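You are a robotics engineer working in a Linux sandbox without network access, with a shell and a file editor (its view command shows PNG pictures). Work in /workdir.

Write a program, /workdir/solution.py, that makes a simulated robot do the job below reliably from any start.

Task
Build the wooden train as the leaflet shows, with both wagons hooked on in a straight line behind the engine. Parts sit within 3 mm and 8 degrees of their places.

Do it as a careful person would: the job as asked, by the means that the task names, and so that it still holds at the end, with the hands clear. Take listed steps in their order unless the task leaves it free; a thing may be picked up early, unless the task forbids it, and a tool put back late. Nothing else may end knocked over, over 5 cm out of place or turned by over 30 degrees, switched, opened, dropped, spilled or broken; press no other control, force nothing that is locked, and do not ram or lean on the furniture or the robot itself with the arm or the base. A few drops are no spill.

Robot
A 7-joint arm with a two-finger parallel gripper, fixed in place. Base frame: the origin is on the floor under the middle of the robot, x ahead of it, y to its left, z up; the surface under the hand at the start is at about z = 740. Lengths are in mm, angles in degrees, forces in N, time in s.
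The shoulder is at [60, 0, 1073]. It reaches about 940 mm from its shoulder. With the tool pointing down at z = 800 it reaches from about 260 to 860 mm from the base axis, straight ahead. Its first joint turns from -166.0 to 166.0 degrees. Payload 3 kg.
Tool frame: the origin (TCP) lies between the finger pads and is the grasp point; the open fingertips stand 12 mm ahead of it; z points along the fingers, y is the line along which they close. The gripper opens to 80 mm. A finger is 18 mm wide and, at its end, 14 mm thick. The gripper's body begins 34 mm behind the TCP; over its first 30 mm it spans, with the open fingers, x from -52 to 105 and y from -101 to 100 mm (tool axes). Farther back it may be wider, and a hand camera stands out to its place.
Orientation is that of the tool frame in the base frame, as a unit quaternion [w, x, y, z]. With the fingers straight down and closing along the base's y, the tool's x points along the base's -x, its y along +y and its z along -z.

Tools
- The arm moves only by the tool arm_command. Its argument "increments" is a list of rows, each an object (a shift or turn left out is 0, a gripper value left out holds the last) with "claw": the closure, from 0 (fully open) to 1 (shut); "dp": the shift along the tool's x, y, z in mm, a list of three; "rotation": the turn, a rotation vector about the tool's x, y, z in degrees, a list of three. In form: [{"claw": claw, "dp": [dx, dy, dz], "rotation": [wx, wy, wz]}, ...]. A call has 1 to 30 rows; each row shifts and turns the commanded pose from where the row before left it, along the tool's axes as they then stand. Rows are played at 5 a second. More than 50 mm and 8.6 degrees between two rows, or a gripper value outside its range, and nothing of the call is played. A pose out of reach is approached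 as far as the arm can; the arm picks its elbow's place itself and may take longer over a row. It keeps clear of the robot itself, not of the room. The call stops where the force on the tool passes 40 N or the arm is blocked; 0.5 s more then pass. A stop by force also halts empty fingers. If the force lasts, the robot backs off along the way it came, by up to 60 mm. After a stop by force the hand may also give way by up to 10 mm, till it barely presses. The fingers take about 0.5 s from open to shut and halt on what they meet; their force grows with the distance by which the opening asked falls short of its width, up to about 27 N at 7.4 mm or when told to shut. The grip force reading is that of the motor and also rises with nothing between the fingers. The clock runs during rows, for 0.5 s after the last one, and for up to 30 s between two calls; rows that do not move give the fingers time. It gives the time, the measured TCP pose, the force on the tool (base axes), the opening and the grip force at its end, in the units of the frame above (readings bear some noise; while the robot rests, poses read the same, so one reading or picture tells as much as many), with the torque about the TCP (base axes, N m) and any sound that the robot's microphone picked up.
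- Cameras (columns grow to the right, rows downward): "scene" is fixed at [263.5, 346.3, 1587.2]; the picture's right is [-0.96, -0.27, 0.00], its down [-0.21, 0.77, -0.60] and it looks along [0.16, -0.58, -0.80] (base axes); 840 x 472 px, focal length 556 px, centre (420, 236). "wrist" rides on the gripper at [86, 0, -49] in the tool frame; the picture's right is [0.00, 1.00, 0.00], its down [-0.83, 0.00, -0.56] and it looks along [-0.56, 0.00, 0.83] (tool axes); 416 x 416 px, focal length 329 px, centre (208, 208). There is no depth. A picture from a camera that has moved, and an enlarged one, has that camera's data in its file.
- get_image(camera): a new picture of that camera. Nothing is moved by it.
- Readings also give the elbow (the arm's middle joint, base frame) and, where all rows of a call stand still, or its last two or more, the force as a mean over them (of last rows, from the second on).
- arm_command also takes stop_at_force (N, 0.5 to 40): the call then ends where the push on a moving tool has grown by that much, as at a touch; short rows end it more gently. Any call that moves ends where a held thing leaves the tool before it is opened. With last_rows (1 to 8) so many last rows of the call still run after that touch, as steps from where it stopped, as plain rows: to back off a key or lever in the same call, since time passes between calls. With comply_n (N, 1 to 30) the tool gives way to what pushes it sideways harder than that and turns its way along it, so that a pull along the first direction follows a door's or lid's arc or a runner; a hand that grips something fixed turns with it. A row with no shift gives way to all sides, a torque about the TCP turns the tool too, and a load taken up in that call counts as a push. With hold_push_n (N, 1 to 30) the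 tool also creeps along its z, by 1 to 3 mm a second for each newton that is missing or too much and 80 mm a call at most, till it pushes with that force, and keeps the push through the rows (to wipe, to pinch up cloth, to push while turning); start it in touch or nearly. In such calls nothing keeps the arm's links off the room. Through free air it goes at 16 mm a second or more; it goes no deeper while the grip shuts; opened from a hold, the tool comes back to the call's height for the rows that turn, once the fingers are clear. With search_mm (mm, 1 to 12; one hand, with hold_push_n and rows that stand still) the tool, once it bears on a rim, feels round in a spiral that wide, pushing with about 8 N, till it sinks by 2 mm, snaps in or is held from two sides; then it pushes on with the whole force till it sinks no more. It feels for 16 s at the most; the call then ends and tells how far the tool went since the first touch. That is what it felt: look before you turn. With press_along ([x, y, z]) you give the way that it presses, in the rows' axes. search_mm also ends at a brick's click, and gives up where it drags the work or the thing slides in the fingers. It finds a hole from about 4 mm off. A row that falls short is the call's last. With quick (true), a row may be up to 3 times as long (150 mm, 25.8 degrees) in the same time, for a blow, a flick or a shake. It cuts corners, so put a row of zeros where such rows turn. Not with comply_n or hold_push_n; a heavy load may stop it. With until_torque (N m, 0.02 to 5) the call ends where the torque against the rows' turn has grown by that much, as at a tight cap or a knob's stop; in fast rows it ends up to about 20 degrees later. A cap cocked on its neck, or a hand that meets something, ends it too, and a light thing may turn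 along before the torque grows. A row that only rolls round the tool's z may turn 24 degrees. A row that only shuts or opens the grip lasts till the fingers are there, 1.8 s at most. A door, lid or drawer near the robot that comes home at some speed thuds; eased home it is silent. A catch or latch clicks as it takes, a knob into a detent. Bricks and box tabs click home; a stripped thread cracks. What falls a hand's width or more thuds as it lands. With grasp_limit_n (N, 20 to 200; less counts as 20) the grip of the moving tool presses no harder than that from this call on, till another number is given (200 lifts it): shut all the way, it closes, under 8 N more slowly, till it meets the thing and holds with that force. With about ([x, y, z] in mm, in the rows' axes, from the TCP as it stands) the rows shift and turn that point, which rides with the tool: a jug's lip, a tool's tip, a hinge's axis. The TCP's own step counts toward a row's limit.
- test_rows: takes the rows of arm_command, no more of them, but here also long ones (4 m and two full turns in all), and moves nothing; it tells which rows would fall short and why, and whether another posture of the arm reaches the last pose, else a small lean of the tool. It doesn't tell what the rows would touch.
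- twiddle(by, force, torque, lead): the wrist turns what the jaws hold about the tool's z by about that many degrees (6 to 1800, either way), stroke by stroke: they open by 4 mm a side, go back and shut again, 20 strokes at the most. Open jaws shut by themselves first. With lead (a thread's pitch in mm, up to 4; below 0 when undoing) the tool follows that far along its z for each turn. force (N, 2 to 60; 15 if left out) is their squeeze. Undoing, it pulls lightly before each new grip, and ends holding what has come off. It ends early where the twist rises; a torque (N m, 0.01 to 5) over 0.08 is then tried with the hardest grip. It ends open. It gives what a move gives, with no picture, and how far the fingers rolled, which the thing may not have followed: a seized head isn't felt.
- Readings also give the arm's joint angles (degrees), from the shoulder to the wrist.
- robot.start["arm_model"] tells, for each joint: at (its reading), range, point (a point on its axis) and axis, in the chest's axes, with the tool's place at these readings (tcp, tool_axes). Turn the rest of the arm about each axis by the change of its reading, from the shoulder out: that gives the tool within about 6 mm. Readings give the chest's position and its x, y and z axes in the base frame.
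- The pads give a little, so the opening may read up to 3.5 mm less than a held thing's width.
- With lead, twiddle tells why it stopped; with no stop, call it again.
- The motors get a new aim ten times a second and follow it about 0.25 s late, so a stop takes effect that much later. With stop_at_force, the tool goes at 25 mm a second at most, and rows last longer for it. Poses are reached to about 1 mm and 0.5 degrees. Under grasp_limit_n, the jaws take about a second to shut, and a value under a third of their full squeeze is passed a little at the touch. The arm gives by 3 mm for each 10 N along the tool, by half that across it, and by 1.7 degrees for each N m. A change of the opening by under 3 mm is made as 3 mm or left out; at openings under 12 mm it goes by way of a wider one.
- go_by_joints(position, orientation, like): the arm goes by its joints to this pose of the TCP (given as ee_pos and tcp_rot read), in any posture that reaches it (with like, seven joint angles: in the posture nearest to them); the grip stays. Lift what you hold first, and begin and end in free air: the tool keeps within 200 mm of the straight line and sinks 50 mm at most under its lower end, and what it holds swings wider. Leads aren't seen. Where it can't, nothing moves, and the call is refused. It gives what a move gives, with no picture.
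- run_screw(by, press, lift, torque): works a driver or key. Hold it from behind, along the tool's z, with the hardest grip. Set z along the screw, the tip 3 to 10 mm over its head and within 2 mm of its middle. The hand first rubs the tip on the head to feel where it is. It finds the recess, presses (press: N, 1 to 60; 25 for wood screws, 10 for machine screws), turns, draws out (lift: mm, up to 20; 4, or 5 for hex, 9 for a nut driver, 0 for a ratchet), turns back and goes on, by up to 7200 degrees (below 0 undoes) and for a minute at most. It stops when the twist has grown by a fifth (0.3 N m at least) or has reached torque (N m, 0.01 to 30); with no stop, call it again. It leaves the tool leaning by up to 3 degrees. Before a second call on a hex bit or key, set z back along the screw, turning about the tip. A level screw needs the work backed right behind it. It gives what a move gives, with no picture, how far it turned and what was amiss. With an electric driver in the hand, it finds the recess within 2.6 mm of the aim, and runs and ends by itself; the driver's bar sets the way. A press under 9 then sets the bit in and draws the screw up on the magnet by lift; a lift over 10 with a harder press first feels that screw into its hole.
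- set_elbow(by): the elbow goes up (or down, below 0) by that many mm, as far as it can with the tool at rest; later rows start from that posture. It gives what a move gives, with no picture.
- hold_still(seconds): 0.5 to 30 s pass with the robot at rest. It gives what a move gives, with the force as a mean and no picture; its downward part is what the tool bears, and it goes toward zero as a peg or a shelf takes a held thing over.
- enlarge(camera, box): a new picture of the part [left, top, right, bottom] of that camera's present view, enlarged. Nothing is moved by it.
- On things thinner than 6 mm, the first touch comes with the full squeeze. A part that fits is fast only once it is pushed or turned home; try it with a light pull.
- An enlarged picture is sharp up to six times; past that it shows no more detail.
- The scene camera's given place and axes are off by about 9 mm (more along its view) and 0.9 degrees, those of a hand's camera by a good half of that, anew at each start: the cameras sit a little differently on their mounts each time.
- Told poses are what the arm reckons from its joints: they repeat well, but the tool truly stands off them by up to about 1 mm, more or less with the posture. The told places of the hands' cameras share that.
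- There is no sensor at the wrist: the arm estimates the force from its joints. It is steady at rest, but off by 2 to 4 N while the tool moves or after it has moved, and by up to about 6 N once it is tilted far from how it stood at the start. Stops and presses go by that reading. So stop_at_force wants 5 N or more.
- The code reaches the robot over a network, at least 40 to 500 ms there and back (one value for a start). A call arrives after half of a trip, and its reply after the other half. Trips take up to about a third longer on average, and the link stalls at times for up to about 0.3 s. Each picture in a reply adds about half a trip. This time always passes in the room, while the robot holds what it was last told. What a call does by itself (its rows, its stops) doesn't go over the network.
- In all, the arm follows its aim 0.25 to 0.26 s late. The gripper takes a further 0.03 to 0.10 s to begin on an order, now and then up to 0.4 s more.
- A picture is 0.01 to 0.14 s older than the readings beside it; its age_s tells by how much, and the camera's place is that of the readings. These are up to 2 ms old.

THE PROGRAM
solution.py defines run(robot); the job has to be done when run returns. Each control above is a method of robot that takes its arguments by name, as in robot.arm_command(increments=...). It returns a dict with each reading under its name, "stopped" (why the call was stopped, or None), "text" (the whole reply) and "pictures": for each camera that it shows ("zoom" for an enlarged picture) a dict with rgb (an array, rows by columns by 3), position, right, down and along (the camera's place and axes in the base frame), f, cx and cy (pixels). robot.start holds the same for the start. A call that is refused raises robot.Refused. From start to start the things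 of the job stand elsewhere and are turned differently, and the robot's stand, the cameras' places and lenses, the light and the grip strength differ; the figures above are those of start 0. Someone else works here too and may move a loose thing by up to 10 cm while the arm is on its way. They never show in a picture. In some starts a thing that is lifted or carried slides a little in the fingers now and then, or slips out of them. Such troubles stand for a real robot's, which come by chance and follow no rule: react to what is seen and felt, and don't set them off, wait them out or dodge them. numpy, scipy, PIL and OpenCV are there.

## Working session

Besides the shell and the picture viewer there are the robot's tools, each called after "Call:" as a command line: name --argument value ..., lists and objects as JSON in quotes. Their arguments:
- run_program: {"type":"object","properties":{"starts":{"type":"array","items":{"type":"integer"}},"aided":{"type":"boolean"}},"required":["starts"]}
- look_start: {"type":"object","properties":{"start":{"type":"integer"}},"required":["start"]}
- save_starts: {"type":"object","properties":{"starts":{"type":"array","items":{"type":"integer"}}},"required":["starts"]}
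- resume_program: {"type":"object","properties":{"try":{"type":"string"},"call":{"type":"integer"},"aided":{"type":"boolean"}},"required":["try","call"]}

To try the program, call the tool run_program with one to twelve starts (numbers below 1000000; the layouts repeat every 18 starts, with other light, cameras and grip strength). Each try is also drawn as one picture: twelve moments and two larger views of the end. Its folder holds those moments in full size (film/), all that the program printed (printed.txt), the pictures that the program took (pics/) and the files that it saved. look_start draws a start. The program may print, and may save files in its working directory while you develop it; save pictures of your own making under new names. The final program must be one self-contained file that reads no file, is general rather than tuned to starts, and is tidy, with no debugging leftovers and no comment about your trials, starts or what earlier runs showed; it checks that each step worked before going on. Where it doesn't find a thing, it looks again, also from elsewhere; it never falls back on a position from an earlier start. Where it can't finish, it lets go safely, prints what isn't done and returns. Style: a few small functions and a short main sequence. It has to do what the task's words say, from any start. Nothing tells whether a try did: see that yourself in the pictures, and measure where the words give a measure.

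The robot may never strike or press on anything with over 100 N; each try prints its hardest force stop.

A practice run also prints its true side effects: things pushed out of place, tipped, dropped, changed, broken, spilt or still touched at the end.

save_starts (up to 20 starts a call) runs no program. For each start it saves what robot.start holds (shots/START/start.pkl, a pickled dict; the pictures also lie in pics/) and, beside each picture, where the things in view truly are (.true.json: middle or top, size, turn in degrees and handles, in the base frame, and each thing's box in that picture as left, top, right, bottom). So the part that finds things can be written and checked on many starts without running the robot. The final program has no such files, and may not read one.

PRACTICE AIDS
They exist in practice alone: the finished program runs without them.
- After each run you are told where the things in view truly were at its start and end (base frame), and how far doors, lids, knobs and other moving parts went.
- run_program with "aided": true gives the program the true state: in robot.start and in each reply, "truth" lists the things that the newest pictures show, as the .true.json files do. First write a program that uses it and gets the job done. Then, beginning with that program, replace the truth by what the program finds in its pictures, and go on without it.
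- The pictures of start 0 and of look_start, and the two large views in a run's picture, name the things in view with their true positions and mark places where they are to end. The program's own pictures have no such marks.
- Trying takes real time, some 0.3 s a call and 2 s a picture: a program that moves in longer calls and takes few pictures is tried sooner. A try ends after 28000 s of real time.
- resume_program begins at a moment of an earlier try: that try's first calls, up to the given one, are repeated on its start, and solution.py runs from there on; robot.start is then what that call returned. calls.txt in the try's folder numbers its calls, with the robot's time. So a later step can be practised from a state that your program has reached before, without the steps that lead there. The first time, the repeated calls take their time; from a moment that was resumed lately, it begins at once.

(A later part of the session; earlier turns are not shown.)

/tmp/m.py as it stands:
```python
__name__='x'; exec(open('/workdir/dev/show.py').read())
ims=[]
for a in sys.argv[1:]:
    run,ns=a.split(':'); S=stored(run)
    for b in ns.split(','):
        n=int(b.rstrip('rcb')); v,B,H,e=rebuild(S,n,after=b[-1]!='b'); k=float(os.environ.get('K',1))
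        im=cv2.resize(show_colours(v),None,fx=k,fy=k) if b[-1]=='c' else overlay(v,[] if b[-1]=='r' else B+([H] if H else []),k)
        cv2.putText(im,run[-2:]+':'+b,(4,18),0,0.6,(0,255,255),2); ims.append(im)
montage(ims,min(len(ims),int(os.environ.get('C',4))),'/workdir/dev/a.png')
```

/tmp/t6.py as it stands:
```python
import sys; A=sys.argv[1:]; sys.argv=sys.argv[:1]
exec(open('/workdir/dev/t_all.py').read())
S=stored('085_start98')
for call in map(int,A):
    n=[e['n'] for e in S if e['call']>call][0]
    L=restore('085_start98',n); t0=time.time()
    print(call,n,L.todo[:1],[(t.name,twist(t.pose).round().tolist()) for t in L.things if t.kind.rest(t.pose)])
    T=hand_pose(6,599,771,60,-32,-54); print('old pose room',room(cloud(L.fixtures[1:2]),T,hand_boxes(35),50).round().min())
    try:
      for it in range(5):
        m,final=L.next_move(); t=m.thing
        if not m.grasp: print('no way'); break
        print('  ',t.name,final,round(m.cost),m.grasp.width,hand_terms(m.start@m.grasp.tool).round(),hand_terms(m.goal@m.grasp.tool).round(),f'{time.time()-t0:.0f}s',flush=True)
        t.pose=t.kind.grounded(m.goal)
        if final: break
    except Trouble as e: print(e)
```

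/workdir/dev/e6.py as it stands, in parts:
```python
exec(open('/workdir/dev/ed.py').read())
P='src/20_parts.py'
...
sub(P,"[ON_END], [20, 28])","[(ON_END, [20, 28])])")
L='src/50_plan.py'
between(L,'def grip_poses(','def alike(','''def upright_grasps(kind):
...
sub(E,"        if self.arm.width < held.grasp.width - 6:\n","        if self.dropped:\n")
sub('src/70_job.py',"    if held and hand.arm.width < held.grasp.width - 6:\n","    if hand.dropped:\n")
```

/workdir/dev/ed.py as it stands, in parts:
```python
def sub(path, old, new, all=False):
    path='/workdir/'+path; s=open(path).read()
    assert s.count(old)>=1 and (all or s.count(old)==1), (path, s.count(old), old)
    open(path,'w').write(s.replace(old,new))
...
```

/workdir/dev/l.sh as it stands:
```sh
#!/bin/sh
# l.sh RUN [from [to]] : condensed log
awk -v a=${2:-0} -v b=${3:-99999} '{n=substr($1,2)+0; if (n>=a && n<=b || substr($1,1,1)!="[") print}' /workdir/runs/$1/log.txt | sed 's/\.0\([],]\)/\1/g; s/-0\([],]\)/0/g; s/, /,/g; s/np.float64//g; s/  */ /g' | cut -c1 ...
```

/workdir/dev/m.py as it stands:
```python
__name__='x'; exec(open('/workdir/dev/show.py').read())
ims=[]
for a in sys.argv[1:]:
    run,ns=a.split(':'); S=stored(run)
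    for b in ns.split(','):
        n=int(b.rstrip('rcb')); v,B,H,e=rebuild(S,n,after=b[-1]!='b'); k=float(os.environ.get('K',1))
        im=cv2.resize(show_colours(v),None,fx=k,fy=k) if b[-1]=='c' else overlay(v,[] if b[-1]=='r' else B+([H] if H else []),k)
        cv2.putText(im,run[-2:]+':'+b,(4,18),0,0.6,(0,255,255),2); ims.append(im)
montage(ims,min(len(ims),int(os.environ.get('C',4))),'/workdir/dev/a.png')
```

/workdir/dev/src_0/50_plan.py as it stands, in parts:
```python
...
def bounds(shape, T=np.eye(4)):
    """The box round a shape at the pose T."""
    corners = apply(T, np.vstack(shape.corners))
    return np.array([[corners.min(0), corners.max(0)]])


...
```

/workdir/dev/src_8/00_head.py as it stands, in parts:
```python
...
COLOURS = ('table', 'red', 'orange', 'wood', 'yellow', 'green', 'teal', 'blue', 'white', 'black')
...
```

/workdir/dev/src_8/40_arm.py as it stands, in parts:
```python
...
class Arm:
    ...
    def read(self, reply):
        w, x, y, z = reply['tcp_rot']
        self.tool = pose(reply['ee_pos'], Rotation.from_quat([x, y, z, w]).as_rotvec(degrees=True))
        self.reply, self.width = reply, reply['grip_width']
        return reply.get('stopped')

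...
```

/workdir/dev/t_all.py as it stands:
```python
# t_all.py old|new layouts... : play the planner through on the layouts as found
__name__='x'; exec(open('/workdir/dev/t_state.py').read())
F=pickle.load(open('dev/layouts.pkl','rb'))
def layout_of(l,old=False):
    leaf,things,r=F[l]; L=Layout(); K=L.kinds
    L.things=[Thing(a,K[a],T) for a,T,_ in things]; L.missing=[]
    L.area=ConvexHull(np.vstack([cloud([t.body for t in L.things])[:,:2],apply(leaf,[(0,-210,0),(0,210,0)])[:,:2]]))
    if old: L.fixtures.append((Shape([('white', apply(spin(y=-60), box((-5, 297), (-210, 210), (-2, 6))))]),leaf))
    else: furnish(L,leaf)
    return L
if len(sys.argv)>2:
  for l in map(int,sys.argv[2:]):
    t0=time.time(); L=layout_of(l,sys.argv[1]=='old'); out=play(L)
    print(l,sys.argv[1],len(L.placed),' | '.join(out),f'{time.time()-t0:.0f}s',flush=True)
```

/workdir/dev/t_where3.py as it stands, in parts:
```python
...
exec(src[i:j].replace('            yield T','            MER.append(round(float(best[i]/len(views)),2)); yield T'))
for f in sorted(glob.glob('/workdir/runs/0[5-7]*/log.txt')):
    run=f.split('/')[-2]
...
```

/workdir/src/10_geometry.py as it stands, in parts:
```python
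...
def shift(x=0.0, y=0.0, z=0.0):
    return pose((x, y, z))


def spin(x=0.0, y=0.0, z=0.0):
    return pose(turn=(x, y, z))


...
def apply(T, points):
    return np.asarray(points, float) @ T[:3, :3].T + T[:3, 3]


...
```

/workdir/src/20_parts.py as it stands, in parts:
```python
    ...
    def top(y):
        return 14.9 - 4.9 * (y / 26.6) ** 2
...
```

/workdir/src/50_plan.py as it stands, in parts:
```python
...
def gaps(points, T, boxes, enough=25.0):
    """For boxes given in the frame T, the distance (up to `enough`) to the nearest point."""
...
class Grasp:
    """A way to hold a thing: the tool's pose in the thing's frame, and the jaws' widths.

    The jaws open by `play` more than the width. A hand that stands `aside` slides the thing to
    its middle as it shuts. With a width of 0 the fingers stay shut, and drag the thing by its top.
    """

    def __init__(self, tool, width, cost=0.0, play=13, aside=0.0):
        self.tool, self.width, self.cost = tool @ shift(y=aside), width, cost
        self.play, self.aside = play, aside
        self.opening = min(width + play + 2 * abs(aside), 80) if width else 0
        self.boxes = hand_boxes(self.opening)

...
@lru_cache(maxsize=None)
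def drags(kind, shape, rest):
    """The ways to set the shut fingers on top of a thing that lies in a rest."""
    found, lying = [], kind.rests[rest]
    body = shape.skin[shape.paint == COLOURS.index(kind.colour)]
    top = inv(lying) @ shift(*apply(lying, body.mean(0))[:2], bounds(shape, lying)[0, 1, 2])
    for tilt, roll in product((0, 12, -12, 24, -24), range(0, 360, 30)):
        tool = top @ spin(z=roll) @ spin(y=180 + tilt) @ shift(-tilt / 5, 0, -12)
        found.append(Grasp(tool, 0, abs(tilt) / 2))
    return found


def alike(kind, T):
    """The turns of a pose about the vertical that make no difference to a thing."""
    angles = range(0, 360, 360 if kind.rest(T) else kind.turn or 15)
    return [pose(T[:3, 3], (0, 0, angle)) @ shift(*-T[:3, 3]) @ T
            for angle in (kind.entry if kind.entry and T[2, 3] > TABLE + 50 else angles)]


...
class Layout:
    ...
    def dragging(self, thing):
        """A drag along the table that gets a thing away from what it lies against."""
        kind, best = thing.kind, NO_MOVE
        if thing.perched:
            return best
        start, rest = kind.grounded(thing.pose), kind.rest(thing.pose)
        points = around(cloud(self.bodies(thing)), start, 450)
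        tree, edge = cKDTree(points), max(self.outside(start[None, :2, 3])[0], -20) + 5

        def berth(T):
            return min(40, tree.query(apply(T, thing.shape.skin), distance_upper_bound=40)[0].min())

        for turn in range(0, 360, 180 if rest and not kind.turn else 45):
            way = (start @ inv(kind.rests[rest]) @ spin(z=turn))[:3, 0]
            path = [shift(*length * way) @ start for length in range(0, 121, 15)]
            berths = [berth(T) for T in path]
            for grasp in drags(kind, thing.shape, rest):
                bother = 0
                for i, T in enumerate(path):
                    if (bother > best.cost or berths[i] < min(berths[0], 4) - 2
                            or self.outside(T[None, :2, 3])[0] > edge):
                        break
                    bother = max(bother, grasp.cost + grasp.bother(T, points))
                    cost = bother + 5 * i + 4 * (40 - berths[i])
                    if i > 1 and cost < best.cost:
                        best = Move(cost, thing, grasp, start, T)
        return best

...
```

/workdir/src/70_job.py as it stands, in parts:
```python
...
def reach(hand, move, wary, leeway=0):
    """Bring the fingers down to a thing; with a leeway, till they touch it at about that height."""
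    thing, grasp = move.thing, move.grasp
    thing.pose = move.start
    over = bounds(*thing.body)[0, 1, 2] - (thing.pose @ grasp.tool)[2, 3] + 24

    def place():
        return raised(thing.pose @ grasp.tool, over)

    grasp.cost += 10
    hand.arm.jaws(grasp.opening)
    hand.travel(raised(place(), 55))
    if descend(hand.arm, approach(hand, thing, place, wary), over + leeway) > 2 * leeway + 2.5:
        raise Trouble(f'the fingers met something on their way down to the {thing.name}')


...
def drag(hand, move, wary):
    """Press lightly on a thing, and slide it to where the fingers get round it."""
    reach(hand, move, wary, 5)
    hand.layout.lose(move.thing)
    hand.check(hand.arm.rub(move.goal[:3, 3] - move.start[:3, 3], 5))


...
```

```bash
cd /workdir; cat > /tmp/e.py <<'E'
exec(open('/workdir/dev/ed.py').read())
s=open('src/50_plan.py').read()
a=s.index('def drags('); b=s.index('def alike(')
s=s[:a]+'''def drags(kind, shape, rest, turn):
    """The ways to slide a thing along a heading: with the shut fingers on it, or behind it."""
    found, lying = [], spin(z=-turn) @ kind.rests[rest]
    x, y, _ = apply(lying, shape.skin[shape.paint == COLOURS.index(kind.colour)].mean(0))
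    low, high = bounds(shape, lying)[0]
    for tilt, roll in product((0, 12, -12, 24, -24, 35, -35), range(0, 360, 30)):
        tip = spin(z=roll) @ spin(y=180 + tilt) @ shift(-tilt / 5, 0, -12)
        ways = [((x, y, high[2]), 20 + 200 * max(0, -tip[0, 2]))]
        ways += [((low[0] - 24, y + aside, 5), 2 * abs(aside)) for aside in (0, 8, -8)]
        for place, cost in ways:
            drag = Grasp(inv(lying) @ shift(*place) @ tip, 0, cost + abs(tilt) / 2)
            if place[2] == high[2] or gaps(shape.skin, drag.tool, drag.boxes, 3).min() > 2:
                found.append(drag)
    return sorted(found, key=lambda drag: drag.cost)


'''+s[b:]
open('src/50_plan.py','w').write(s)
sub('src/50_plan.py','''            for grasp in drags(kind, thing.shape, rest):
                bother = 0
''','''            for grasp in drags(kind, thing.shape, rest, turn):
                bother = grasp.cost
''')
sub('src/50_plan.py','''shut, and drag the thing by its top.''','''shut, and slide the thing along.''')
sub('src/70_job.py','''    """Press lightly on a thing, and slide it to where the fingers get round it."""''','''    """Slide a thing to where the fingers get round it, pressing lightly on it or on the table."""''')
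sub('src/70_job.py','''    """Bring the fingers down to a thing; with a leeway, till they touch it at about that height."""''','''    """Bring the fingers down to a thing; with a leeway, till they touch at about that height."""''')
E
python3 /tmp/e.py; export OMP_NUM_THREADS=1 OPENBLAS_NUM_THREADS=1; timeout 400 python3 /tmp/t6.py 255
```

```text
255 103 [3] [('dome', [491.0, -24.0, 751.0, -76.0, 65.0, 76.0]), ('chimney', [745.0, -77.0, 747.0, -107.0, 23.0, 120.0])]
old pose room -51.0
   chimney False 187 0 [ -5. 653. 773. -50.  16. -18.] [ -2. 583. 773. -52.  15. -19.] 8s
   chimney False 571 24 [ -3. 582. 756. -22.   2.  -1.] [  5. 587. 756.  94.  -0.   2.] 21s
   chimney False 59 24 [  5. 587. 757.  94.  -2.  23.] [  6. 596. 781. 105.  15. -58.] 23s
   chimney True 2 24 [  5. 597. 777.  15.   0.   0.] [-10. 457. 833.   8.   0.  -0.] 23s
```

```bash
cd /workdir; for r in runs/0[5-8]*; do grep -H "DRAG" $r/log.txt 2>/dev/null | sed 's|runs/||; s|/log.txt||; s/\.0\([],]\)/\1/g; s/, /,/g; s/np.float64//g; s/  */ /g' | cut -c1-150; done
```

```text
057_start8:[361 t626] MOVE 2 dome DRAG cost 21 grip [-23,0,26] 0 from [-13,352,774,-20,0,-0] to [-6,370,774,-27,0,-0]
072_start88:[132 t267] MOVE 3 chimney DRAG cost 61 grip [-21,8,40] 0 p13 a0 from [51,581,773,60,-12,-21] to [52,671,773,60,-12,-21]
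072_start88:[147 t305] MOVE 3 chimney DRAG cost 71 grip [-22,9,35] 0 p13 a0 from [52,576,773,92,1,-24] to [52,666,773,92,1,-24]
086_start98:[28 t559] MOVE 3 chimney DRAG cost 85 grip [-21,-5,43] 0 p13 a0 from [-5,653,773,-50,15,-18] to [-2,583,773,-53,15,-19]
086_start98:[43 t592] MOVE 3 chimney DRAG cost 102 grip [-21,-5,43] 0 p13 a0 from [-5,652,773,-50,16,-18] to [-2,582,773,-52,15,-19]
086_start98:[58 t624] MOVE 3 chimney DRAG cost 92 grip [-21,-0,44] 0 p13 a0 from [-5,651,773,-19,23,-8] to [-2,567,773,-22,22,-9]
086_start98:[73 t654] MOVE 3 chimney DRAG cost 114 grip [-21,-5,43] 0 p13 a0 from [-5,653,773,-50,15,-18] to [-2,583,773,-52,15,-19]
086_start98:[88 t685] MOVE 3 chimney DRAG cost 119 grip [-21,-0,44] 0 p13 a0 from [-5,651,773,-20,23,-8] to [-3,581,773,-22,22,-9]
086_start98:[103 t716] MOVE 3 chimney DRAG cost 121 grip [-21,-5,43] 0 p13 a0 from [-5,654,773,-50,15,-18] to [-2,584,773,-53,15,-19]
087_start98:[28 t558] MOVE 3 chimney DRAG cost 93 grip [-21,-5,43] 0 p13 a0 from [-5,653,773,-50,16,-18] to [-2,583,773,-52,15,-19]
087_start98:[51 t620] MOVE 3 chimney DRAG cost 118 grip [-21,-5,43] 0 p13 a0 from [-5,658,773,-48,16,-18] to [-3,587,773,-51,15,-19]
```

```bash
cd /workdir; W=150 dev/l.sh 072_start88 118 175 | grep -E "MOVE|TROUBLE|find|descend|LOST|inspected"; sed "s/085_start98/072_start88/g; /old pose/d" /tmp/t6.py > /tmp/t7.py; export OMP_NUM_THREADS=1 OPENBLAS_NUM_THREADS=1; timeout 400 python3 /tmp/t7.py 132; sed -n '130,133p' runs/072_start88/calls.txt
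```

```text
[119 t224] inspected 49 boiler 0.82,cab 0.78,roof 0.77,chimne 0.07
[126 t248] find chimney 3 [(0.79,406,420,747,53,1)]
[132 t267] find chimney 3 [(0.73,405,421,747,52,1),(0.72,405,420,747,52,1),(0.71,405,421,747,51,1)]
[132 t267] MOVE 3 chimney DRAG cost 61 grip [-21,8,40] 0 p13 a0 from [51,581,773,60,-12,-21] to [52,671,773,60,-12,-21]
[138 t285] descend 20.0 TOUCH 8.3 fix [0 0 0,0 0,0 err [2.2,-0.4,-8.2,-0.1,-0.1,0.2] F [1,0.7,3]
[138 t285] TROUBLE the fingers met something on their way down to the chimney v57 [0.74,0] [0.92]
[147 t305] MOVE 3 chimney DRAG cost 71 grip [-22,9,35] 0 p13 a0 from [52,576,773,92,1,-24] to [52,666,773,92,1,-24]
[154 t323] descend 20.0 TOUCH 6.3 fix [-0.8,-0.8,-0.4,0,0,0 err [1.7,-1.2,-6.1,0.1,-0.1,0 F [0,0.2,1.8]
[154 t323] LOST chimney
[164 t351] find chimney 3 [(0.46,418,453,785,8,2),(0.46,418,453,785,-172,2),(0.44,413,453,740,0,0)]
[170 t369] find chimney 3 [(0.61,383,458,747,1,1),(0.45,413,452,785,30,2),(0.45,413,452,785,-150,2)]
[170 t369] MOVE 3 chimney PARK cost 644 grip [-6,2,27] 36 p13 a0 from [53,577,756,98,3,-20] to [24,365,756,64,-9,-18]
132 56 [3] [('chimney', [405.0, 421.0, 747.0, -37.0, 77.0, 42.0])]
   chimney False 84 0 [ 52. 576. 770.  90.  -0. -35.] [ 52. 666. 770.  90.  -0. -35.] 7s
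   chimney False 543 24 [ 51. 674. 757.   1. -23.  -0.] [ 24. 392. 757. -41. -18.  15.] 17s
   chimney False 49 24 [ 24. 392. 756. 139. -15.  13.] [ 28. 366. 781. -15. -61.  16.] 17s
   chimney True 5 24 [ 28. 362. 777. -15.   0.  -0.] [ 48. 554. 832.  -8.   0.  -0.] 17s
130 260.4 s get_image
131 267.2 s arm_command
132 267.6 s get_image
133 273.5 s arm_command
```

```bash
cd /workdir; cat > /tmp/e.py <<'E'
exec(open('/workdir/dev/ed.py').read())
s=open('src/50_plan.py').read(); o=open('dev/src_8/50_plan.py').read()
s=s[:s.index('def drags(')]+o[o.index('def drags('):o.index('def alike(')]+s[s.index('def alike('):]
open('src/50_plan.py','w').write(s)
sub('src/50_plan.py','''            for grasp in drags(kind, thing.shape, rest, turn):
                bother = grasp.cost
''','''            for grasp in drags(kind, thing.shape, rest):
                bother = 200 * max(0, -way @ (start @ grasp.tool)[:3, 2])
''')
sub('src/50_plan.py','''shut, and slide the thing along.''','''shut, and drag the thing by its top.''')
sub('src/70_job.py','''    """Slide a thing to where the fingers get round it, pressing lightly on it or on the table."""''','''    """Press lightly on a thing, and slide it to where the fingers get round it."""''')
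E
python3 /tmp/e.py; diff -r dev/src_8 src | grep -c '^[<>]'; cat dev/build.sh; dev/build.sh final; awk 'length>100' solution.py; python3 /tmp/unused.py; dev/build.sh
```

```text
48
#!/bin/sh
# dev/build.sh [final]
cd /workdir
if [ "$1" = final ]; then cat src/*.py > solution.py; else cat src/*.py dev/tail.py > solution.py; fi
python3 -m py_compile solution.py
unused run
```

Call:
run_program --starts '[100,101,102,103,104,105]'

```text
start 100: the program ran to its end; ended at 986 s after 571 calls; force stops 0; side effects: none; picture: runs/088_start100/film.png
truly, at the start (base frame, mm): toy engine middle [559.0, -110.0, 787.0], turned -80.0 degrees; red boiler block middle [671.0, -103.0, 760.0], turned 133.0 degrees; black chimney middle [379.0, 77.0, 762.0], turned -39.0 degrees; yellow steam dome middle [668.0, -1.0, 757.0], turned -5.0 degrees; yellow cab block middle [427.0, -159.0, 762.0], turned -47.0 degrees; black cab roof middle [507.0, 171.0, 748.0], turned -77.0 degrees; goods wagon middle [674.0, -544.0, 788.0], turned -102.0 degrees; orange long block middle [573.0, -281.0, 751.0], turned -139.0 degrees; white round block middle [695.0, -289.0, 751.0], turned -100.0 degrees; teal long block middle [501.0, 36.0, 751.0], turned 22.0 degrees; yellow round block middle [331.0, -448.0, 751.0], turned 15.0 degrees; green plank middle [315.0, -82.0, 746.0], turned 87.0 degrees; milk wagon middle [429.0, -565.0, 767.0], turned -79.0 degrees; toy milk churn middle [455.0, -37.0, 763.0], turned -90.0 degrees; toy milk churn middle [344.0, -267.0, 763.0], turned 94.0 degrees; toy milk churn middle [579.0, -353.0, 763.0], turned -180.0 degrees
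truly, at the end (base frame, mm): toy engine middle [559.0, -112.0, 787.0], turned -80.0 degrees; red boiler block middle [552.0, -79.0, 790.0], turned 99.0 degrees; black chimney middle [550.0, -62.0, 818.0], turned -61.0 degrees; yellow steam dome middle [555.0, -95.0, 813.0], turned 4.0 degrees; yellow cab block middle [563.0, -133.0, 792.0], turned -81.0 degrees; black cab roof middle [562.0, -134.0, 821.0], turned -81.0 degrees; goods wagon middle [582.0, -249.0, 788.0], turned -80.0 degrees; toy engine front wheel middle [550.0, -61.0, 757.0], turned to 3.9 degrees (shut 0.0, open 360.0); toy engine rear wheel middle [563.0, -134.0, 757.0], turned to 7.5 degrees (shut 0.0, open 360.0); peg holder middle [590.0, 75.0, 748.0], turned -90.0 degrees; goods wagon front wheel middle [575.0, -213.0, 757.0], turned to -4.0 degrees (shut 0.0, open 360.0); leaflet middle [847.0, -308.0, 873.0], turned -93.0 degrees; pen middle [846.0, 265.0, 815.0], turned 29.0 degrees
truly, parts that move: toy engine front wheel turns from 0 (shut) to 360 (open) degrees: 3.9 at the start, 3.9 to 3.9 on the way, 3.9 at the end; toy engine rear wheel turns from 0 (shut) to 360 (open) degrees: 7.5 at the start, 7.5 to 7.5 on the way, 7.5 at the end; goods wagon front wheel turns from 0 (shut) to 360 (open) degrees: -4 at the start, -4 to -4 on the way, -4 at the end
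Trouble: the milk wagon has moved.
The dome leans by 8.5 degrees.
The dome leans by 4.5 degrees.
The chimney leans by 7.9 degrees.
The dome leans by 4.3 degrees.
The chimney leans by 2.0 degrees.
The train is built.
done 16 real 938 cpu 156 ['11:the milk wagon has moved', 'd!', 'dok', 'c!', 'dok', 'cok']
[]

start 101: the program ran to its end; ended at 1078 s after 546 calls; force stops 0; side effects: none; picture: runs/088_start101/film.png
truly, at the start (base frame, mm): toy engine middle [565.0, -131.0, 787.0], turned -87.0 degrees; red boiler block middle [407.0, -211.0, 760.0], turned 80.0 degrees; black chimney middle [321.0, -10.0, 762.0], turned -66.0 degrees; yellow steam dome middle [418.0, 53.0, 757.0], turned -26.0 degrees; yellow cab block middle [516.0, 40.0, 762.0], turned -69.0 degrees; black cab roof middle [354.0, 87.0, 748.0], turned 47.0 degrees; goods wagon middle [602.0, -622.0, 788.0], turned -97.0 degrees; orange long block middle [712.0, -140.0, 751.0], turned 87.0 degrees; white round block middle [538.0, -356.0, 751.0], turned -118.0 degrees; teal long block middle [426.0, -67.0, 751.0], turned 12.0 degrees; yellow round block middle [476.0, -245.0, 751.0], turned -157.0 degrees; green plank middle [312.0, -171.0, 746.0], turned -104.0 degrees; milk wagon middle [490.0, -580.0, 767.0], turned -84.0 degrees; toy milk churn middle [418.0, -325.0, 763.0], turned -129.0 degrees; toy milk churn middle [355.0, -372.0, 763.0], turned 89.0 degrees; toy milk churn middle [611.0, -317.0, 763.0], turned -122.0 degrees
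truly, at the end (base frame, mm): toy engine middle [567.0, -139.0, 787.0], turned -87.0 degrees; red boiler block middle [565.0, -106.0, 790.0], turned 94.0 degrees; black chimney middle [564.0, -89.0, 818.0], turned -62.0 degrees; yellow steam dome middle [566.0, -122.0, 813.0], turned -55.0 degrees; yellow cab block middle [568.0, -161.0, 792.0], turned -87.0 degrees; black cab roof middle [568.0, -162.0, 821.0], turned -87.0 degrees; goods wagon middle [577.0, -279.0, 788.0], turned -86.0 degrees; orange long block middle [576.0, -260.0, 781.0], turned -86.0 degrees; white round block middle [580.0, -317.0, 781.0], turned -71.0 degrees; teal long block middle [578.0, -297.0, 803.0], turned -87.0 degrees; yellow round block middle [575.0, -243.0, 803.0], turned -94.0 degrees; green plank middle [577.0, -279.0, 820.0], turned -86.0 degrees; milk wagon middle [587.0, -432.0, 767.0], turned -86.0 degrees; toy milk churn middle [585.0, -395.0, 793.0], turned -130.0 degrees; toy milk churn middle [588.0, -433.0, 793.0], turned 106.0 degrees; toy milk churn middle [590.0, -469.0, 793.0], turned -133.0 degrees
The dome leans by 7.9 degrees.
The dome leans by 4.7 degrees.
The chimney leans by 8.4 degrees.
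The dome leans by 4.8 degrees.
The chimney leans by 2.3 degrees.
The train is built.
done 16 real 1046 cpu 158 ['d!', 'dok', 'c!', 'dok', 'cok']
[]

start 102: the program ran to its end; ended at 531 s after 289 calls; force stops 0; side effects: none; picture: runs/088_start102/film.png
truly, at the start (base frame, mm): toy engine middle [309.0, 559.0, 787.0], turned -51.0 degrees; red boiler block middle [142.0, 491.0, 760.0], turned -111.0 degrees; black chimney middle [411.0, 701.0, 762.0], turned 142.0 degrees; yellow steam dome middle [65.0, 672.0, 757.0], turned -108.0 degrees; yellow cab block middle [327.0, 793.0, 762.0], turned 1.0 degrees; black cab roof middle [261.0, 463.0, 748.0], turned -123.0 degrees; goods wagon middle [777.0, 333.0, 788.0], turned -72.0 degrees; orange long block middle [184.0, 674.0, 751.0], turned -91.0 degrees; white round block middle [446.0, 547.0, 751.0], turned 172.0 degrees; teal long block middle [95.0, 601.0, 751.0], turned -172.0 degrees; yellow round block middle [363.0, 239.0, 751.0], turned -89.0 degrees; green plank middle [308.0, 387.0, 746.0], turned -121.0 degrees; milk wagon middle [497.0, 260.0, 767.0], turned -55.0 degrees; toy milk churn middle [204.0, 553.0, 763.0], turned -128.0 degrees; toy milk churn middle [579.0, 483.0, 763.0], turned -108.0 degrees; toy milk churn middle [553.0, 389.0, 763.0], turned 118.0 degrees
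truly, at the end (base frame, mm): toy engine middle [308.0, 560.0, 787.0], turned -51.0 degrees; red boiler block middle [288.0, 586.0, 790.0], turned -51.0 degrees; black chimney middle [411.0, 701.0, 762.0], turned 142.0 degrees; yellow steam dome middle [65.0, 672.0, 757.0], turned -108.0 degrees; yellow cab block middle [366.0, 864.0, 762.0], turned -20.0 degrees; black cab roof middle [261.0, 463.0, 748.0], turned -123.0 degrees; goods wagon middle [777.0, 333.0, 788.0], turned -72.0 degrees; orange long block middle [184.0, 674.0, 751.0], turned -91.0 degrees; white round block middle [446.0, 547.0, 751.0], turned 172.0 degrees; teal long block middle [95.0, 601.0, 751.0], turned -172.0 degrees; yellow round block middle [363.0, 239.0, 751.0], turned -89.0 degrees; green plank middle [308.0, 387.0, 746.0], turned -121.0 degrees; milk wagon middle [497.0, 260.0, 767.0], turned -55.0 degrees; toy milk churn middle [204.0, 553.0, 763.0], turned -128.0 degrees; toy milk churn middle [579.0, 483.0, 763.0], turned -108.0 degrees; toy milk churn middle [553.0, 389.0, 763.0], turned 118.0 degrees
Trouble: the arm stopped: stopped in row 5: the held thing left the tool; the commanded pose is now the measured one.
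Trouble: the arm stopped: stopped in row 5: the held thing left the tool; the commanded pose is now the measured one.
Trouble: no way to move the cab.
Trouble: no way to move the cab.
Trouble: no way to move the cab.
Trouble: no way to move the cab.
Trouble: no way to move the cab.
Trouble: no way to move the cab.
Not done: cab, roof, chimney, dome, goods wagon, orange block, white ring, yellow ring, teal block, plank, milk wagon, churn, churn, churn, lamp.
done 1 real 453 cpu 83 ['1:the arm stopped: stopped in row 5: the held thing ', '1:the arm stopped: stopped in row 5: the held thing ', '1:no way to move the cab', '1:no way to move the cab', '1:no way to move the cab', '1:no way to move the cab', '1:no way to move the cab', '1:no way to move the cab']
[]

start 103: the program ran to its end; ended at 1158 s after 660 calls; force stops 0; side effects: none; picture: runs/088_start103/film.png
truly, at the start (base frame, mm): toy engine middle [546.0, 402.0, 787.0], turned -41.0 degrees; red boiler block middle [418.0, 465.0, 760.0], turned 121.0 degrees; black chimney middle [595.0, 474.0, 762.0], turned -76.0 degrees; yellow steam dome middle [322.0, 631.0, 757.0], turned 115.0 degrees; yellow cab block middle [560.0, 571.0, 762.0], turned 168.0 degrees; black cab roof middle [454.0, 291.0, 748.0], turned 175.0 degrees; goods wagon middle [875.0, 118.0, 788.0], turned -50.0 degrees; orange long block middle [245.0, 354.0, 751.0], turned -149.0 degrees; white round block middle [363.0, 359.0, 751.0], turned -49.0 degrees; teal long block middle [756.0, 300.0, 751.0], turned -111.0 degrees; yellow round block middle [486.0, 106.0, 751.0], turned 60.0 degrees; green plank middle [234.0, 525.0, 746.0], turned -71.0 degrees; milk wagon middle [759.0, 107.0, 767.0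], turned -43.0 degrees; toy milk churn middle [619.0, 33.0, 763.0], turned 165.0 degrees; toy milk churn middle [735.0, 26.0, 763.0], turned 54.0 degrees; toy milk churn middle [619.0, 259.0, 763.0], turned 114.0 degrees
truly, at the end (base frame, mm): toy engine middle [547.0, 401.0, 787.0], turned -41.0 degrees; red boiler block middle [522.0, 423.0, 790.0], turned 139.0 degrees; black chimney middle [509.0, 434.0, 818.0], turned -56.0 degrees; yellow steam dome middle [534.0, 411.0, 813.0], turned 93.0 degrees; yellow cab block middle [564.0, 385.0, 792.0], turned 139.0 degrees; black cab roof middle [563.0, 385.0, 821.0], turned 139.0 degrees; goods wagon middle [650.0, 309.0, 788.0], turned -42.0 degrees; orange long block middle [637.0, 321.0, 781.0], turned 137.0 degrees; white round block middle [678.0, 283.0, 781.0], turned -70.0 degrees; teal long block middle [665.0, 296.0, 803.0], turned 138.0 degrees; green plank middle [651.0, 308.0, 820.0], turned -43.0 degrees; milk wagon middle [764.0, 204.0, 767.0], turned -43.0 degrees; toy milk churn middle [791.0, 179.0, 793.0], turned -179.0 degrees; toy milk churn middle [764.0, 204.0, 793.0], turned 69.0 degrees; toy milk churn middle [737.0, 229.0, 793.0], turned 103.0 degrees; orange tail lamp middle [820.0, 152.0, 776.0], turned -103.0 degrees
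Trouble: the arm stopped: stopped in row 5: the held thing left the tool; the commanded pose is now the measured one.
The dome leans by 8.0 degrees.
The dome leans by 5.5 degrees.
The chimney leans by 7.6 degrees.
The dome leans by 5.8 degrees.
The chimney leans by 7.7 degrees.
The dome leans by 6.1 degrees.
The chimney leans by 2.8 degrees.
The train is built.
done 16 real 1133 cpu 205 ['2:the arm stopped: stopped in row 5: the held thing ', 'd!', 'dok', 'c!', 'dok', 'c!', 'dok', 'cok']
[]

start 104: the program ran to its end; ended at 1176 s after 595 calls; force stops 0; side effects: none; picture: runs/088_start104/film.png
truly, at the start (base frame, mm): toy engine middle [455.0, 467.0, 787.0], turned -41.0 degrees; red boiler block middle [158.0, 596.0, 760.0], turned -140.0 degrees; black chimney middle [256.0, 713.0, 762.0], turned -18.0 degrees; yellow steam dome middle [384.0, 541.0, 757.0], turned -140.0 degrees; yellow cab block middle [314.0, 554.0, 762.0], turned 26.0 degrees; black cab roof middle [341.0, 461.0, 748.0], turned 32.0 degrees; goods wagon middle [722.0, 156.0, 788.0], turned -40.0 degrees; orange long block middle [492.0, 548.0, 751.0], turned -54.0 degrees; white round block middle [209.0, 521.0, 751.0], turned -169.0 degrees; teal long block middle [391.0, 352.0, 751.0], turned 162.0 degrees; yellow round block middle [596.0, 524.0, 751.0], turned -149.0 degrees; green plank middle [285.0, 329.0, 746.0], turned -41.0 degrees; milk wagon middle [605.0, 46.0, 767.0], turned -70.0 degrees; toy milk churn middle [521.0, 246.0, 763.0], turned -137.0 degrees; toy milk churn middle [457.0, 245.0, 763.0], turned 129.0 degrees; toy milk churn middle [499.0, 152.0, 763.0], turned -88.0 degrees
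truly, at the end (base frame, mm): toy engine middle [453.0, 469.0, 787.0], turned -41.0 degrees; red boiler block middle [429.0, 491.0, 790.0], turned 139.0 degrees; black chimney middle [416.0, 502.0, 818.0], turned -44.0 degrees; yellow steam dome middle [441.0, 479.0, 813.0], turned -120.0 degrees; yellow cab block middle [470.0, 454.0, 792.0], turned -41.0 degrees; black cab roof middle [470.0, 454.0, 821.0], turned 139.0 degrees; goods wagon middle [560.0, 378.0, 788.0], turned -41.0 degrees; orange long block middle [545.0, 391.0, 781.0], turned -41.0 degrees; white round block middle [588.0, 355.0, 781.0], turned 140.0 degrees; teal long block middle [574.0, 367.0, 803.0], turned -41.0 degrees; yellow round block middle [532.0, 403.0, 803.0], turned -175.0 degrees; green plank middle [560.0, 378.0, 820.0], turned -41.0 degrees; milk wagon middle [676.0, 276.0, 767.0], turned -41.0 degrees; toy milk churn middle [648.0, 301.0, 793.0], turned -162.0 degrees; toy milk churn middle [704.0, 252.0, 793.0], turned 120.0 degrees; toy milk churn middle [676.0, 277.0, 793.0], turned -86.0 degrees
Trouble: the arm stopped: stopped in row 5: the held thing left the tool; the commanded pose is now the measured one.
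Trouble: the white ring is not where it was.
The dome leans by 7.7 degrees.
The dome leans by 5.4 degrees.
The chimney leans by 8.0 degrees.
The dome leans by 6.0 degrees.
The chimney leans by 2.1 degrees.
The train is built.
done 16 real 1042 cpu 140 ['2:the arm stopped: stopped in row 5: the held thing ', '7:the white ring is not where it was', 'd!', 'dok', 'c!', 'dok', 'cok']
[]

start 105: the program ran to its end; ended at 1095 s after 371 calls; force stops 0; side effects: ft goods is still touched; picture: runs/088_start105/film.png
truly, at the start (base frame, mm): toy engine middle [405.0, 415.0, 787.0], turned -29.0 degrees; red boiler block middle [228.0, 387.0, 760.0], turned 63.0 degrees; black chimney middle [457.0, 564.0, 762.0], turned -165.0 degrees; yellow steam dome middle [248.0, 501.0, 757.0], turned 44.0 degrees; yellow cab block middle [433.0, 218.0, 762.0], turned 97.0 degrees; black cab roof middle [347.0, 334.0, 748.0], turned -93.0 degrees; goods wagon middle [758.0, 166.0, 788.0], turned -67.0 degrees; orange long block middle [587.0, 417.0, 751.0], turned 51.0 degrees; white round block middle [490.0, 14.0, 751.0], turned -149.0 degrees; teal long block middle [540.0, 232.0, 751.0], turned 110.0 degrees; yellow round block middle [425.0, 96.0, 751.0], turned -171.0 degrees; green plank middle [298.0, 253.0, 746.0], turned -48.0 degrees; milk wagon middle [671.0, 46.0, 767.0], turned -41.0 degrees; toy milk churn middle [384.0, 159.0, 763.0], turned -139.0 degrees; toy milk churn middle [616.0, 327.0, 763.0], turned -96.0 degrees; toy milk churn middle [507.0, 157.0, 763.0], turned -146.0 degrees
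truly, at the end (base frame, mm): toy engine middle [393.0, 411.0, 787.0], turned -48.0 degrees; red boiler block middle [369.0, 436.0, 790.0], turned -48.0 degrees; black chimney middle [370.0, 446.0, 823.0], turned -174.0 degrees; yellow steam dome middle [386.0, 424.0, 818.0], turned -7.0 degrees; yellow cab block middle [408.0, 395.0, 792.0], turned 133.0 degrees; black cab roof middle [407.0, 394.0, 821.0], turned -50.0 degrees; goods wagon middle [460.0, 220.0, 925.0], turned 120.0 degrees; orange long block middle [587.0, 417.0, 751.0], turned 51.0 degrees; white round block middle [490.0, 14.0, 751.0], turned -149.0 degrees; teal long block middle [540.0, 232.0, 751.0], turned 110.0 degrees; yellow round block middle [425.0, 96.0, 751.0], turned -171.0 degrees; green plank middle [298.0, 253.0, 746.0], turned -48.0 degrees; milk wagon middle [671.0, 46.0, 767.0], turned -41.0 degrees; toy milk churn middle [384.0, 159.0, 763.0], turned -139.0 degrees; toy milk churn middle [433.0, 237.0, 763.0], turned -97.0 degrees; toy milk churn middle [507.0, 157.0, 763.0], turned -146.0 degrees
Trouble: the lamp is not where it was.
Trouble: the goods wagon has slid too far in the fingers.
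Trouble: no place to put the goods wagon down.
Trouble: no place to put the goods wagon down.
Trouble: no place to put the goods wagon down.
Trouble: no place to put the goods wagon down.
Trouble: no place to put the goods wagon down.
Trouble: no place to put the goods wagon down.
Not done: goods wagon, orange block, white ring, yellow ring, teal block, plank, milk wagon, churn, churn, churn, lamp.
done 5 real 1632 cpu 638 ['5:the lamp is not where it was', '5:the goods wagon has slid too far in the fingers', '5:no place to put the goods wagon down', '5:no place to put the goods wagon down', '5:no place to put the goods wagon down', '5:no place to put the goods wagon down', '5:no place to put the goods wagon down', '5:no place to put the goods wagon down']
['5:no place to put the goods wagon down', '5:no place to put the goods wagon down', '5:no place to put the goods wagon down']
```

```bash
cd /workdir; W=150 dev/l.sh 088_start102 60 175 | grep -v "jaws\|strangers" | grep -E "MOVE|TROUBLE|find|descend|LOST|hold|STOPP|move|SOUND" | cut -c1-150 | head -36; echo; W=165 dev/l.sh 088_start105 170 275 | grep -v "jaws\|strangers" | sed -n '/MOVE 5 goods/,$p' | grep -v "travel" | head -36
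```

```text
[63 t126] descend 32.0 fix [-0.4,0.2,0.6,0.1,0 0.2] err [0.2,0.1,-0.1,0,-0.1,0.2] F [3.6,-0.1,1.5]
[65 t128] STOPPED arm_command stopped in row 5: the held thing left the tool; the commanded pose is now the measured one [1.2,-0.1,-0.8] 0.0
[65 t130] move [-18.3,0 -41.1,0 0,0] err [-0.4,0.1,0.7,0.2,-0.2,0.1] F [1.2,-0.1,-0.8] 
[65 t130] TROUBLE the arm stopped: stopped in row 5: the held thing left the tool; the commanded pose is now the measured one v28 [0.92] [0.85]
[66 t132] move [-34.5,-0.1,-77,0 0,0] err [0.1,0.1,0.1,0.2,-0.2,0.1] F [-0.2,2.2,-0.4] 
[67 t133] LOST cab
[73 t144] find cab 2 [(0.98,329,795,740,1,0),(0.98,329,795,784,1,3),(0.98,329,795,784,-179,3)]
[79 t158] find cab 3 [(0.97,329,795,740,1,0),(0.97,329,795,784,1,3),(0.97,329,795,784,-179,3)]
[79 t158] MOVE 1 cab PARK cost 48 grip [0,0,28] 36 p13 a0 from [71,839,768,19,23,8] to [80,491,768,180,-24,0]
[85 t171] descend 40.0 fix [-0.6,0.3,1.2,0,-0.1,0.1] err [-0.6,0.2,-0.3,-0.1,0.1,0.2] F [0.8,-0.6,2.2]
[87 t174] move [-18.4,0 -41.1,0 0,0 err [-0.3,0.4,0.3,-0.1,0.1,0.2] F [1,-2.3,0.2] 
[88 t174] hold v36 [-0.1,-0.5,0.2,-1.2,0.1,-0.1] sup 0.78/0.78 n 1 sh 0.96 w 35.8
[89 t174] STOPPED arm_command stopped in row 5: the held thing left the tool; the commanded pose is now the measured one [0,0,0] 0.0
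[89 t176] TROUBLE the arm stopped: stopped in row 5: the held thing left the tool; the commanded pose is now the measured one v36 [0.78] [0.85]
[90 t177] move [-3.2,-0.4,-8.1,0,0,0] err [-0.6,0.3,-0.1,0 -0.1,0 F [-0.8,-0.6,0.2] 
[91 t179] LOST cab
[97 t190] find cab 2 [(0.97,366,864,740,161,0),(0.97,366,864,784,161,3),(0.97,366,864,784,-19,3)]
[101 t200] find cab 2 [(0.96,366,864,740,161,0),(0.96,366,864,784,161,3),(0.96,366,864,784,-19,3)]
[103 t204] TROUBLE no way to move the cab v41 [1] [0.91]
[108 t214] LOST churn
[108 t214] find churn 2 []
[133 t242] find churn 14 [(0.81,204,554,740,0,0),(0.7,202,552,787,10,2),(0.7,202,552,787,-170,2)]
[139 t263] find churn 3 [(0.89,205,553,740,5,0),(0.68,204,550,787,18,2),(0.68,204,550,787,-162,2)]
[141 t271] TROUBLE no way to move the cab v59 [1] [0.91]
[146 t281] LOST churn
[146 t281] find churn 2 []
[170 t309] find churn 14 [(0.8,203,554,740,0,0),(0.71,202,552,787,20,2),(0.71,202,552,787,-160,2)]

[189 t402] MOVE 5 goods wagon seat cost 0 grip [0,0,60] 10 p13 a0 from [13,719,800,100,0 0] to [36,583,800,115,0 0
[192 t412] locate goods wagon v[78] [-0.3,-1.4,1.1,-0.1,0,0.1] sup/ov [(0.86,0.89)] sh 0.96
[193 t414] close [-0.2,1.3,53.9,-0.1,0 -0.1] err [0.1,-0.4,-0.3,-0.1,0.1,0.1]
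[194 t414] locate goods wagon v[78,79] [0.1,0.1,-0.2,0 0 0] sup/ov [(0.81,0.9),(0.74,0.89)] sh 0.97
[195 t420] descend 49.0 fix [0.1,-0.2,0.2,0 0,0 err [0.1,-0.3,-0.1,-0.1,0.1,0.1] F [1.1,-1.7,1.1]
[197 t423] move [0 0,-45,0,0,0] err [0.7,0 0.1,-0.1,0.1,0.2] F [-0.1,-0.4,-2.1] 
[198 t423] hold v80 [0.1,0.1,-0.4,-0.3,-0.1,-0.1] sup 0.88/0.88 n 1 sh 0.67 w 10.0
[200 t428] hold v81 [0,0.1,0 -0.2,0.2,-0.1] sup 0.84/0.84 n 1 sh 0.67 w 10.0
[200 t428] locate engine v[81] [0.1,-0.4,-0.2,0.1,-0.1,0.1] sup/ov [(0.66,0.86),(0.35,0.75)] sh 0.57
[201 t431] close [129.7,80.3,65.4,0 0.3,-0.1] err [0.8,0.7,0.9,0.2,0.1,-0.2]
[202 t431] hold v82 [0,0.1,0 -0.2,0.2,-0.1] sup 0.29/0.11 n 190 sh 0.67 w 9.9
[202 t431] glimpse engine 82 [0,0,0,0 0,0 0.0 0.0
[202 t431] TROUBLE the goods wagon has slid too far in the fingers v82 [0.09,0] [0.46,0.51]
[203 t441] move [0.6,-0.2,-90.6,0 0,0 err [-0.3,0.6,0.6,0.2,0.1,-0.2] F [1.2,-0.4,-1] 
[205 t448] hold v83 [0,0.1,0 -0.2,0.2,-0.1] sup 0.29/0.14 n 190 sh 0.67 w 9.9
[207 t458] hold v84 [0,0.1,0 -0.2,0.2,-0.1] sup 0.28/0.11 n 190 sh 0.67 w 9.9
[209 t469] hold v85 [0,0.1,0 -0.2,0.2,-0.1] sup 0.27/0.14 n 190 sh 0.67 w 9.9
[209 t469] TROUBLE no place to put the goods wagon down v85 [0.85,1] [0.9,0.9]
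[211 t477] hold v86 [0,0.1,0 -0.2,0.2,-0.1] sup 0.28/0.10 n 190 sh 0.67 w 9.9
[213 t489] hold v87 [0,0.1,0 -0.2,0.2,-0.1] sup 0.30/0.14 n 190 sh 0.67 w 9.9
[215 t501] hold v88 [0,0.1,0 -0.2,0.2,-0.1] sup 0.31/0.15 n 190 sh 0.67 w 9.9
[215 t501] LOST orange block
[215 t501] find orange block 3 []
[239 t535] hold v89 [0,0.1,0 -0.2,0.2,-0.1] sup 0.49/0.17 n 190 sh 0.67 w 9.8
[239 t535] hold v90 [0,0.1,0 -0.2,0.2,-0.1] sup 0.46/0.14 n 190 sh 0.67 w 9.8
[239 t535] hold v91 [0,0.1,0 -0.2,0.2,-0.1] sup 0.43/0.17 n 190 sh 0.67 w 9.8
[239 t535] hold v92 [0,0.1,0 -0.2,0.2,-0.1] sup 0.41/0.18 n 190 sh 0.66 w 9.8
[239 t535] hold v93 [0,0.1,0 -0.2,0.2,-0.1] sup 0.47/0.13 n 190 sh 0.67 w 9.8
[239 t535] hold v94 [0,0.1,0 -0.2,0.2,-0.1] sup 0.28/0.11 n 190 sh 0.67 w 9.8
[239 t535] hold v95 [0,0.1,0 -0.2,0.2,-0.1] sup 0.31/0.16 n 190 sh 0.66 w 9.8
[239 t535] hold v96 [0,0.1,0 -0.2,0.2,-0.1] sup 0.28/0.19 n 190 sh 0.65 w 9.8
[239 t535] hold v97 [0,0.1,0 -0.2,0.2,-0.1] sup 0.30/0.13 n 190 sh 0.65 w 9.8
[239 t535] hold v98 [0,0.1,0 -0.2,0.2,-0.1] sup 0.28/0.13 n 190 sh 0.65 w 9.8
[239 t535] hold v99 [0,0.1,0 -0.2,0.2,-0.1] sup 0.28/0.12 n 190 sh 0.65 w 9.8
[239 t535] hold v100 [0,0.1,0 -0.2,0.2,-0.1] sup 0.27/0.15 n 190 sh 0.65 w 9.8
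[239 t535] LOST engine
```

```bash
cd /workdir; K=1.0 C=4 timeout 100 python3 dev/m.py 088_start105:80,81,82r,83; W=165 dev/l.sh 088_start105 196 204 | grep travel;  W=150 dev/l.sh 088_start102 52 90 | grep -E "MOVE|travel|jaws"
```

```text
[199 t428] travel [51,620,886,101,0,0 err [0 -0.1,0.6,0.1,0.1,0.1] j [31,27.5,20.5,111.7,-14,43,-91.5]
[204 t448] travel [24,661,1101,12,-15,-3] err [0.1,0.1,0.5,0.1,0.1,-0.4] j [21.5,31.8,5.8,66.9,-5.5,96.4,-9.8]
[54 t112] jaws 57.0 57.6 0.1
[56 t114] MOVE 1 cab PARK cost 58 grip [0,0,36] 36 p13 a0 from [71,837,776,20,23,8] to [80,491,776,90,0,24]
[57 t117] jaws 49.0 49.6 0.0
[59 t121] travel [71,837,863,20,23,8] err [-0.6,0.1,-0.1,0 -0.2,-0.4] j [70.6,58.6,0.2,65.3,14.5,34.1,-31.1]
[64 t128] jaws 0 35.8 32.1
[67 t133] jaws 49.0 49.0 0.1
[68 t134] jaws 80 80.0 0.0
[70 t138] travel [71,732,972,0,0,0] err [0.1,0.5,0.3,0 -0.2,0.3] j [70.6,38.4,1,77,-0.7,64.3,0.5]
[72 t144] travel [72,819,994,139,23,-20] err [0.2,-0.7,-0.2,-0.2,0.1,0.1] j [66.9,45.8,13.1,69.1,-40.1,49.6,-114.5]
[74 t148] travel [72,816,886,170,25,-4] err [0.4,-0.3,-0.2,0,0.1,-0.1] j [56.6,53.2,20.7,75.6,-36,32.1,-148.5]
[76 t155] travel [71,777,872,0,15,0] err [-0.2,0.2,-0.1,0.1,0.1,0 j [74.4,47.3,-3.9,81.6,4.4,36.2,-2.5]
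[78 t158] travel [71,769,974,0,-5,0 err [-0.2,-0.3,-0.3,0.3,0.1,0.1] j [72.9,55.7,-3.2,45.6,2.4,83.8,-0.8]
[79 t158] MOVE 1 cab PARK cost 48 grip [0,0,28] 36 p13 a0 from [71,839,768,19,23,8] to [80,491,768,180,-24,0]
[80 t162] jaws 49.0 49.0 0.1
[81 t165] travel [71,839,863,19,23,8] err [-0.6,0 -0.4,-0.1,-0.1,0 j [67.8,59.2,4.1,64.4,9.2,34.3,-28.1]
[86 t173] jaws 0 35.8 32.2
```

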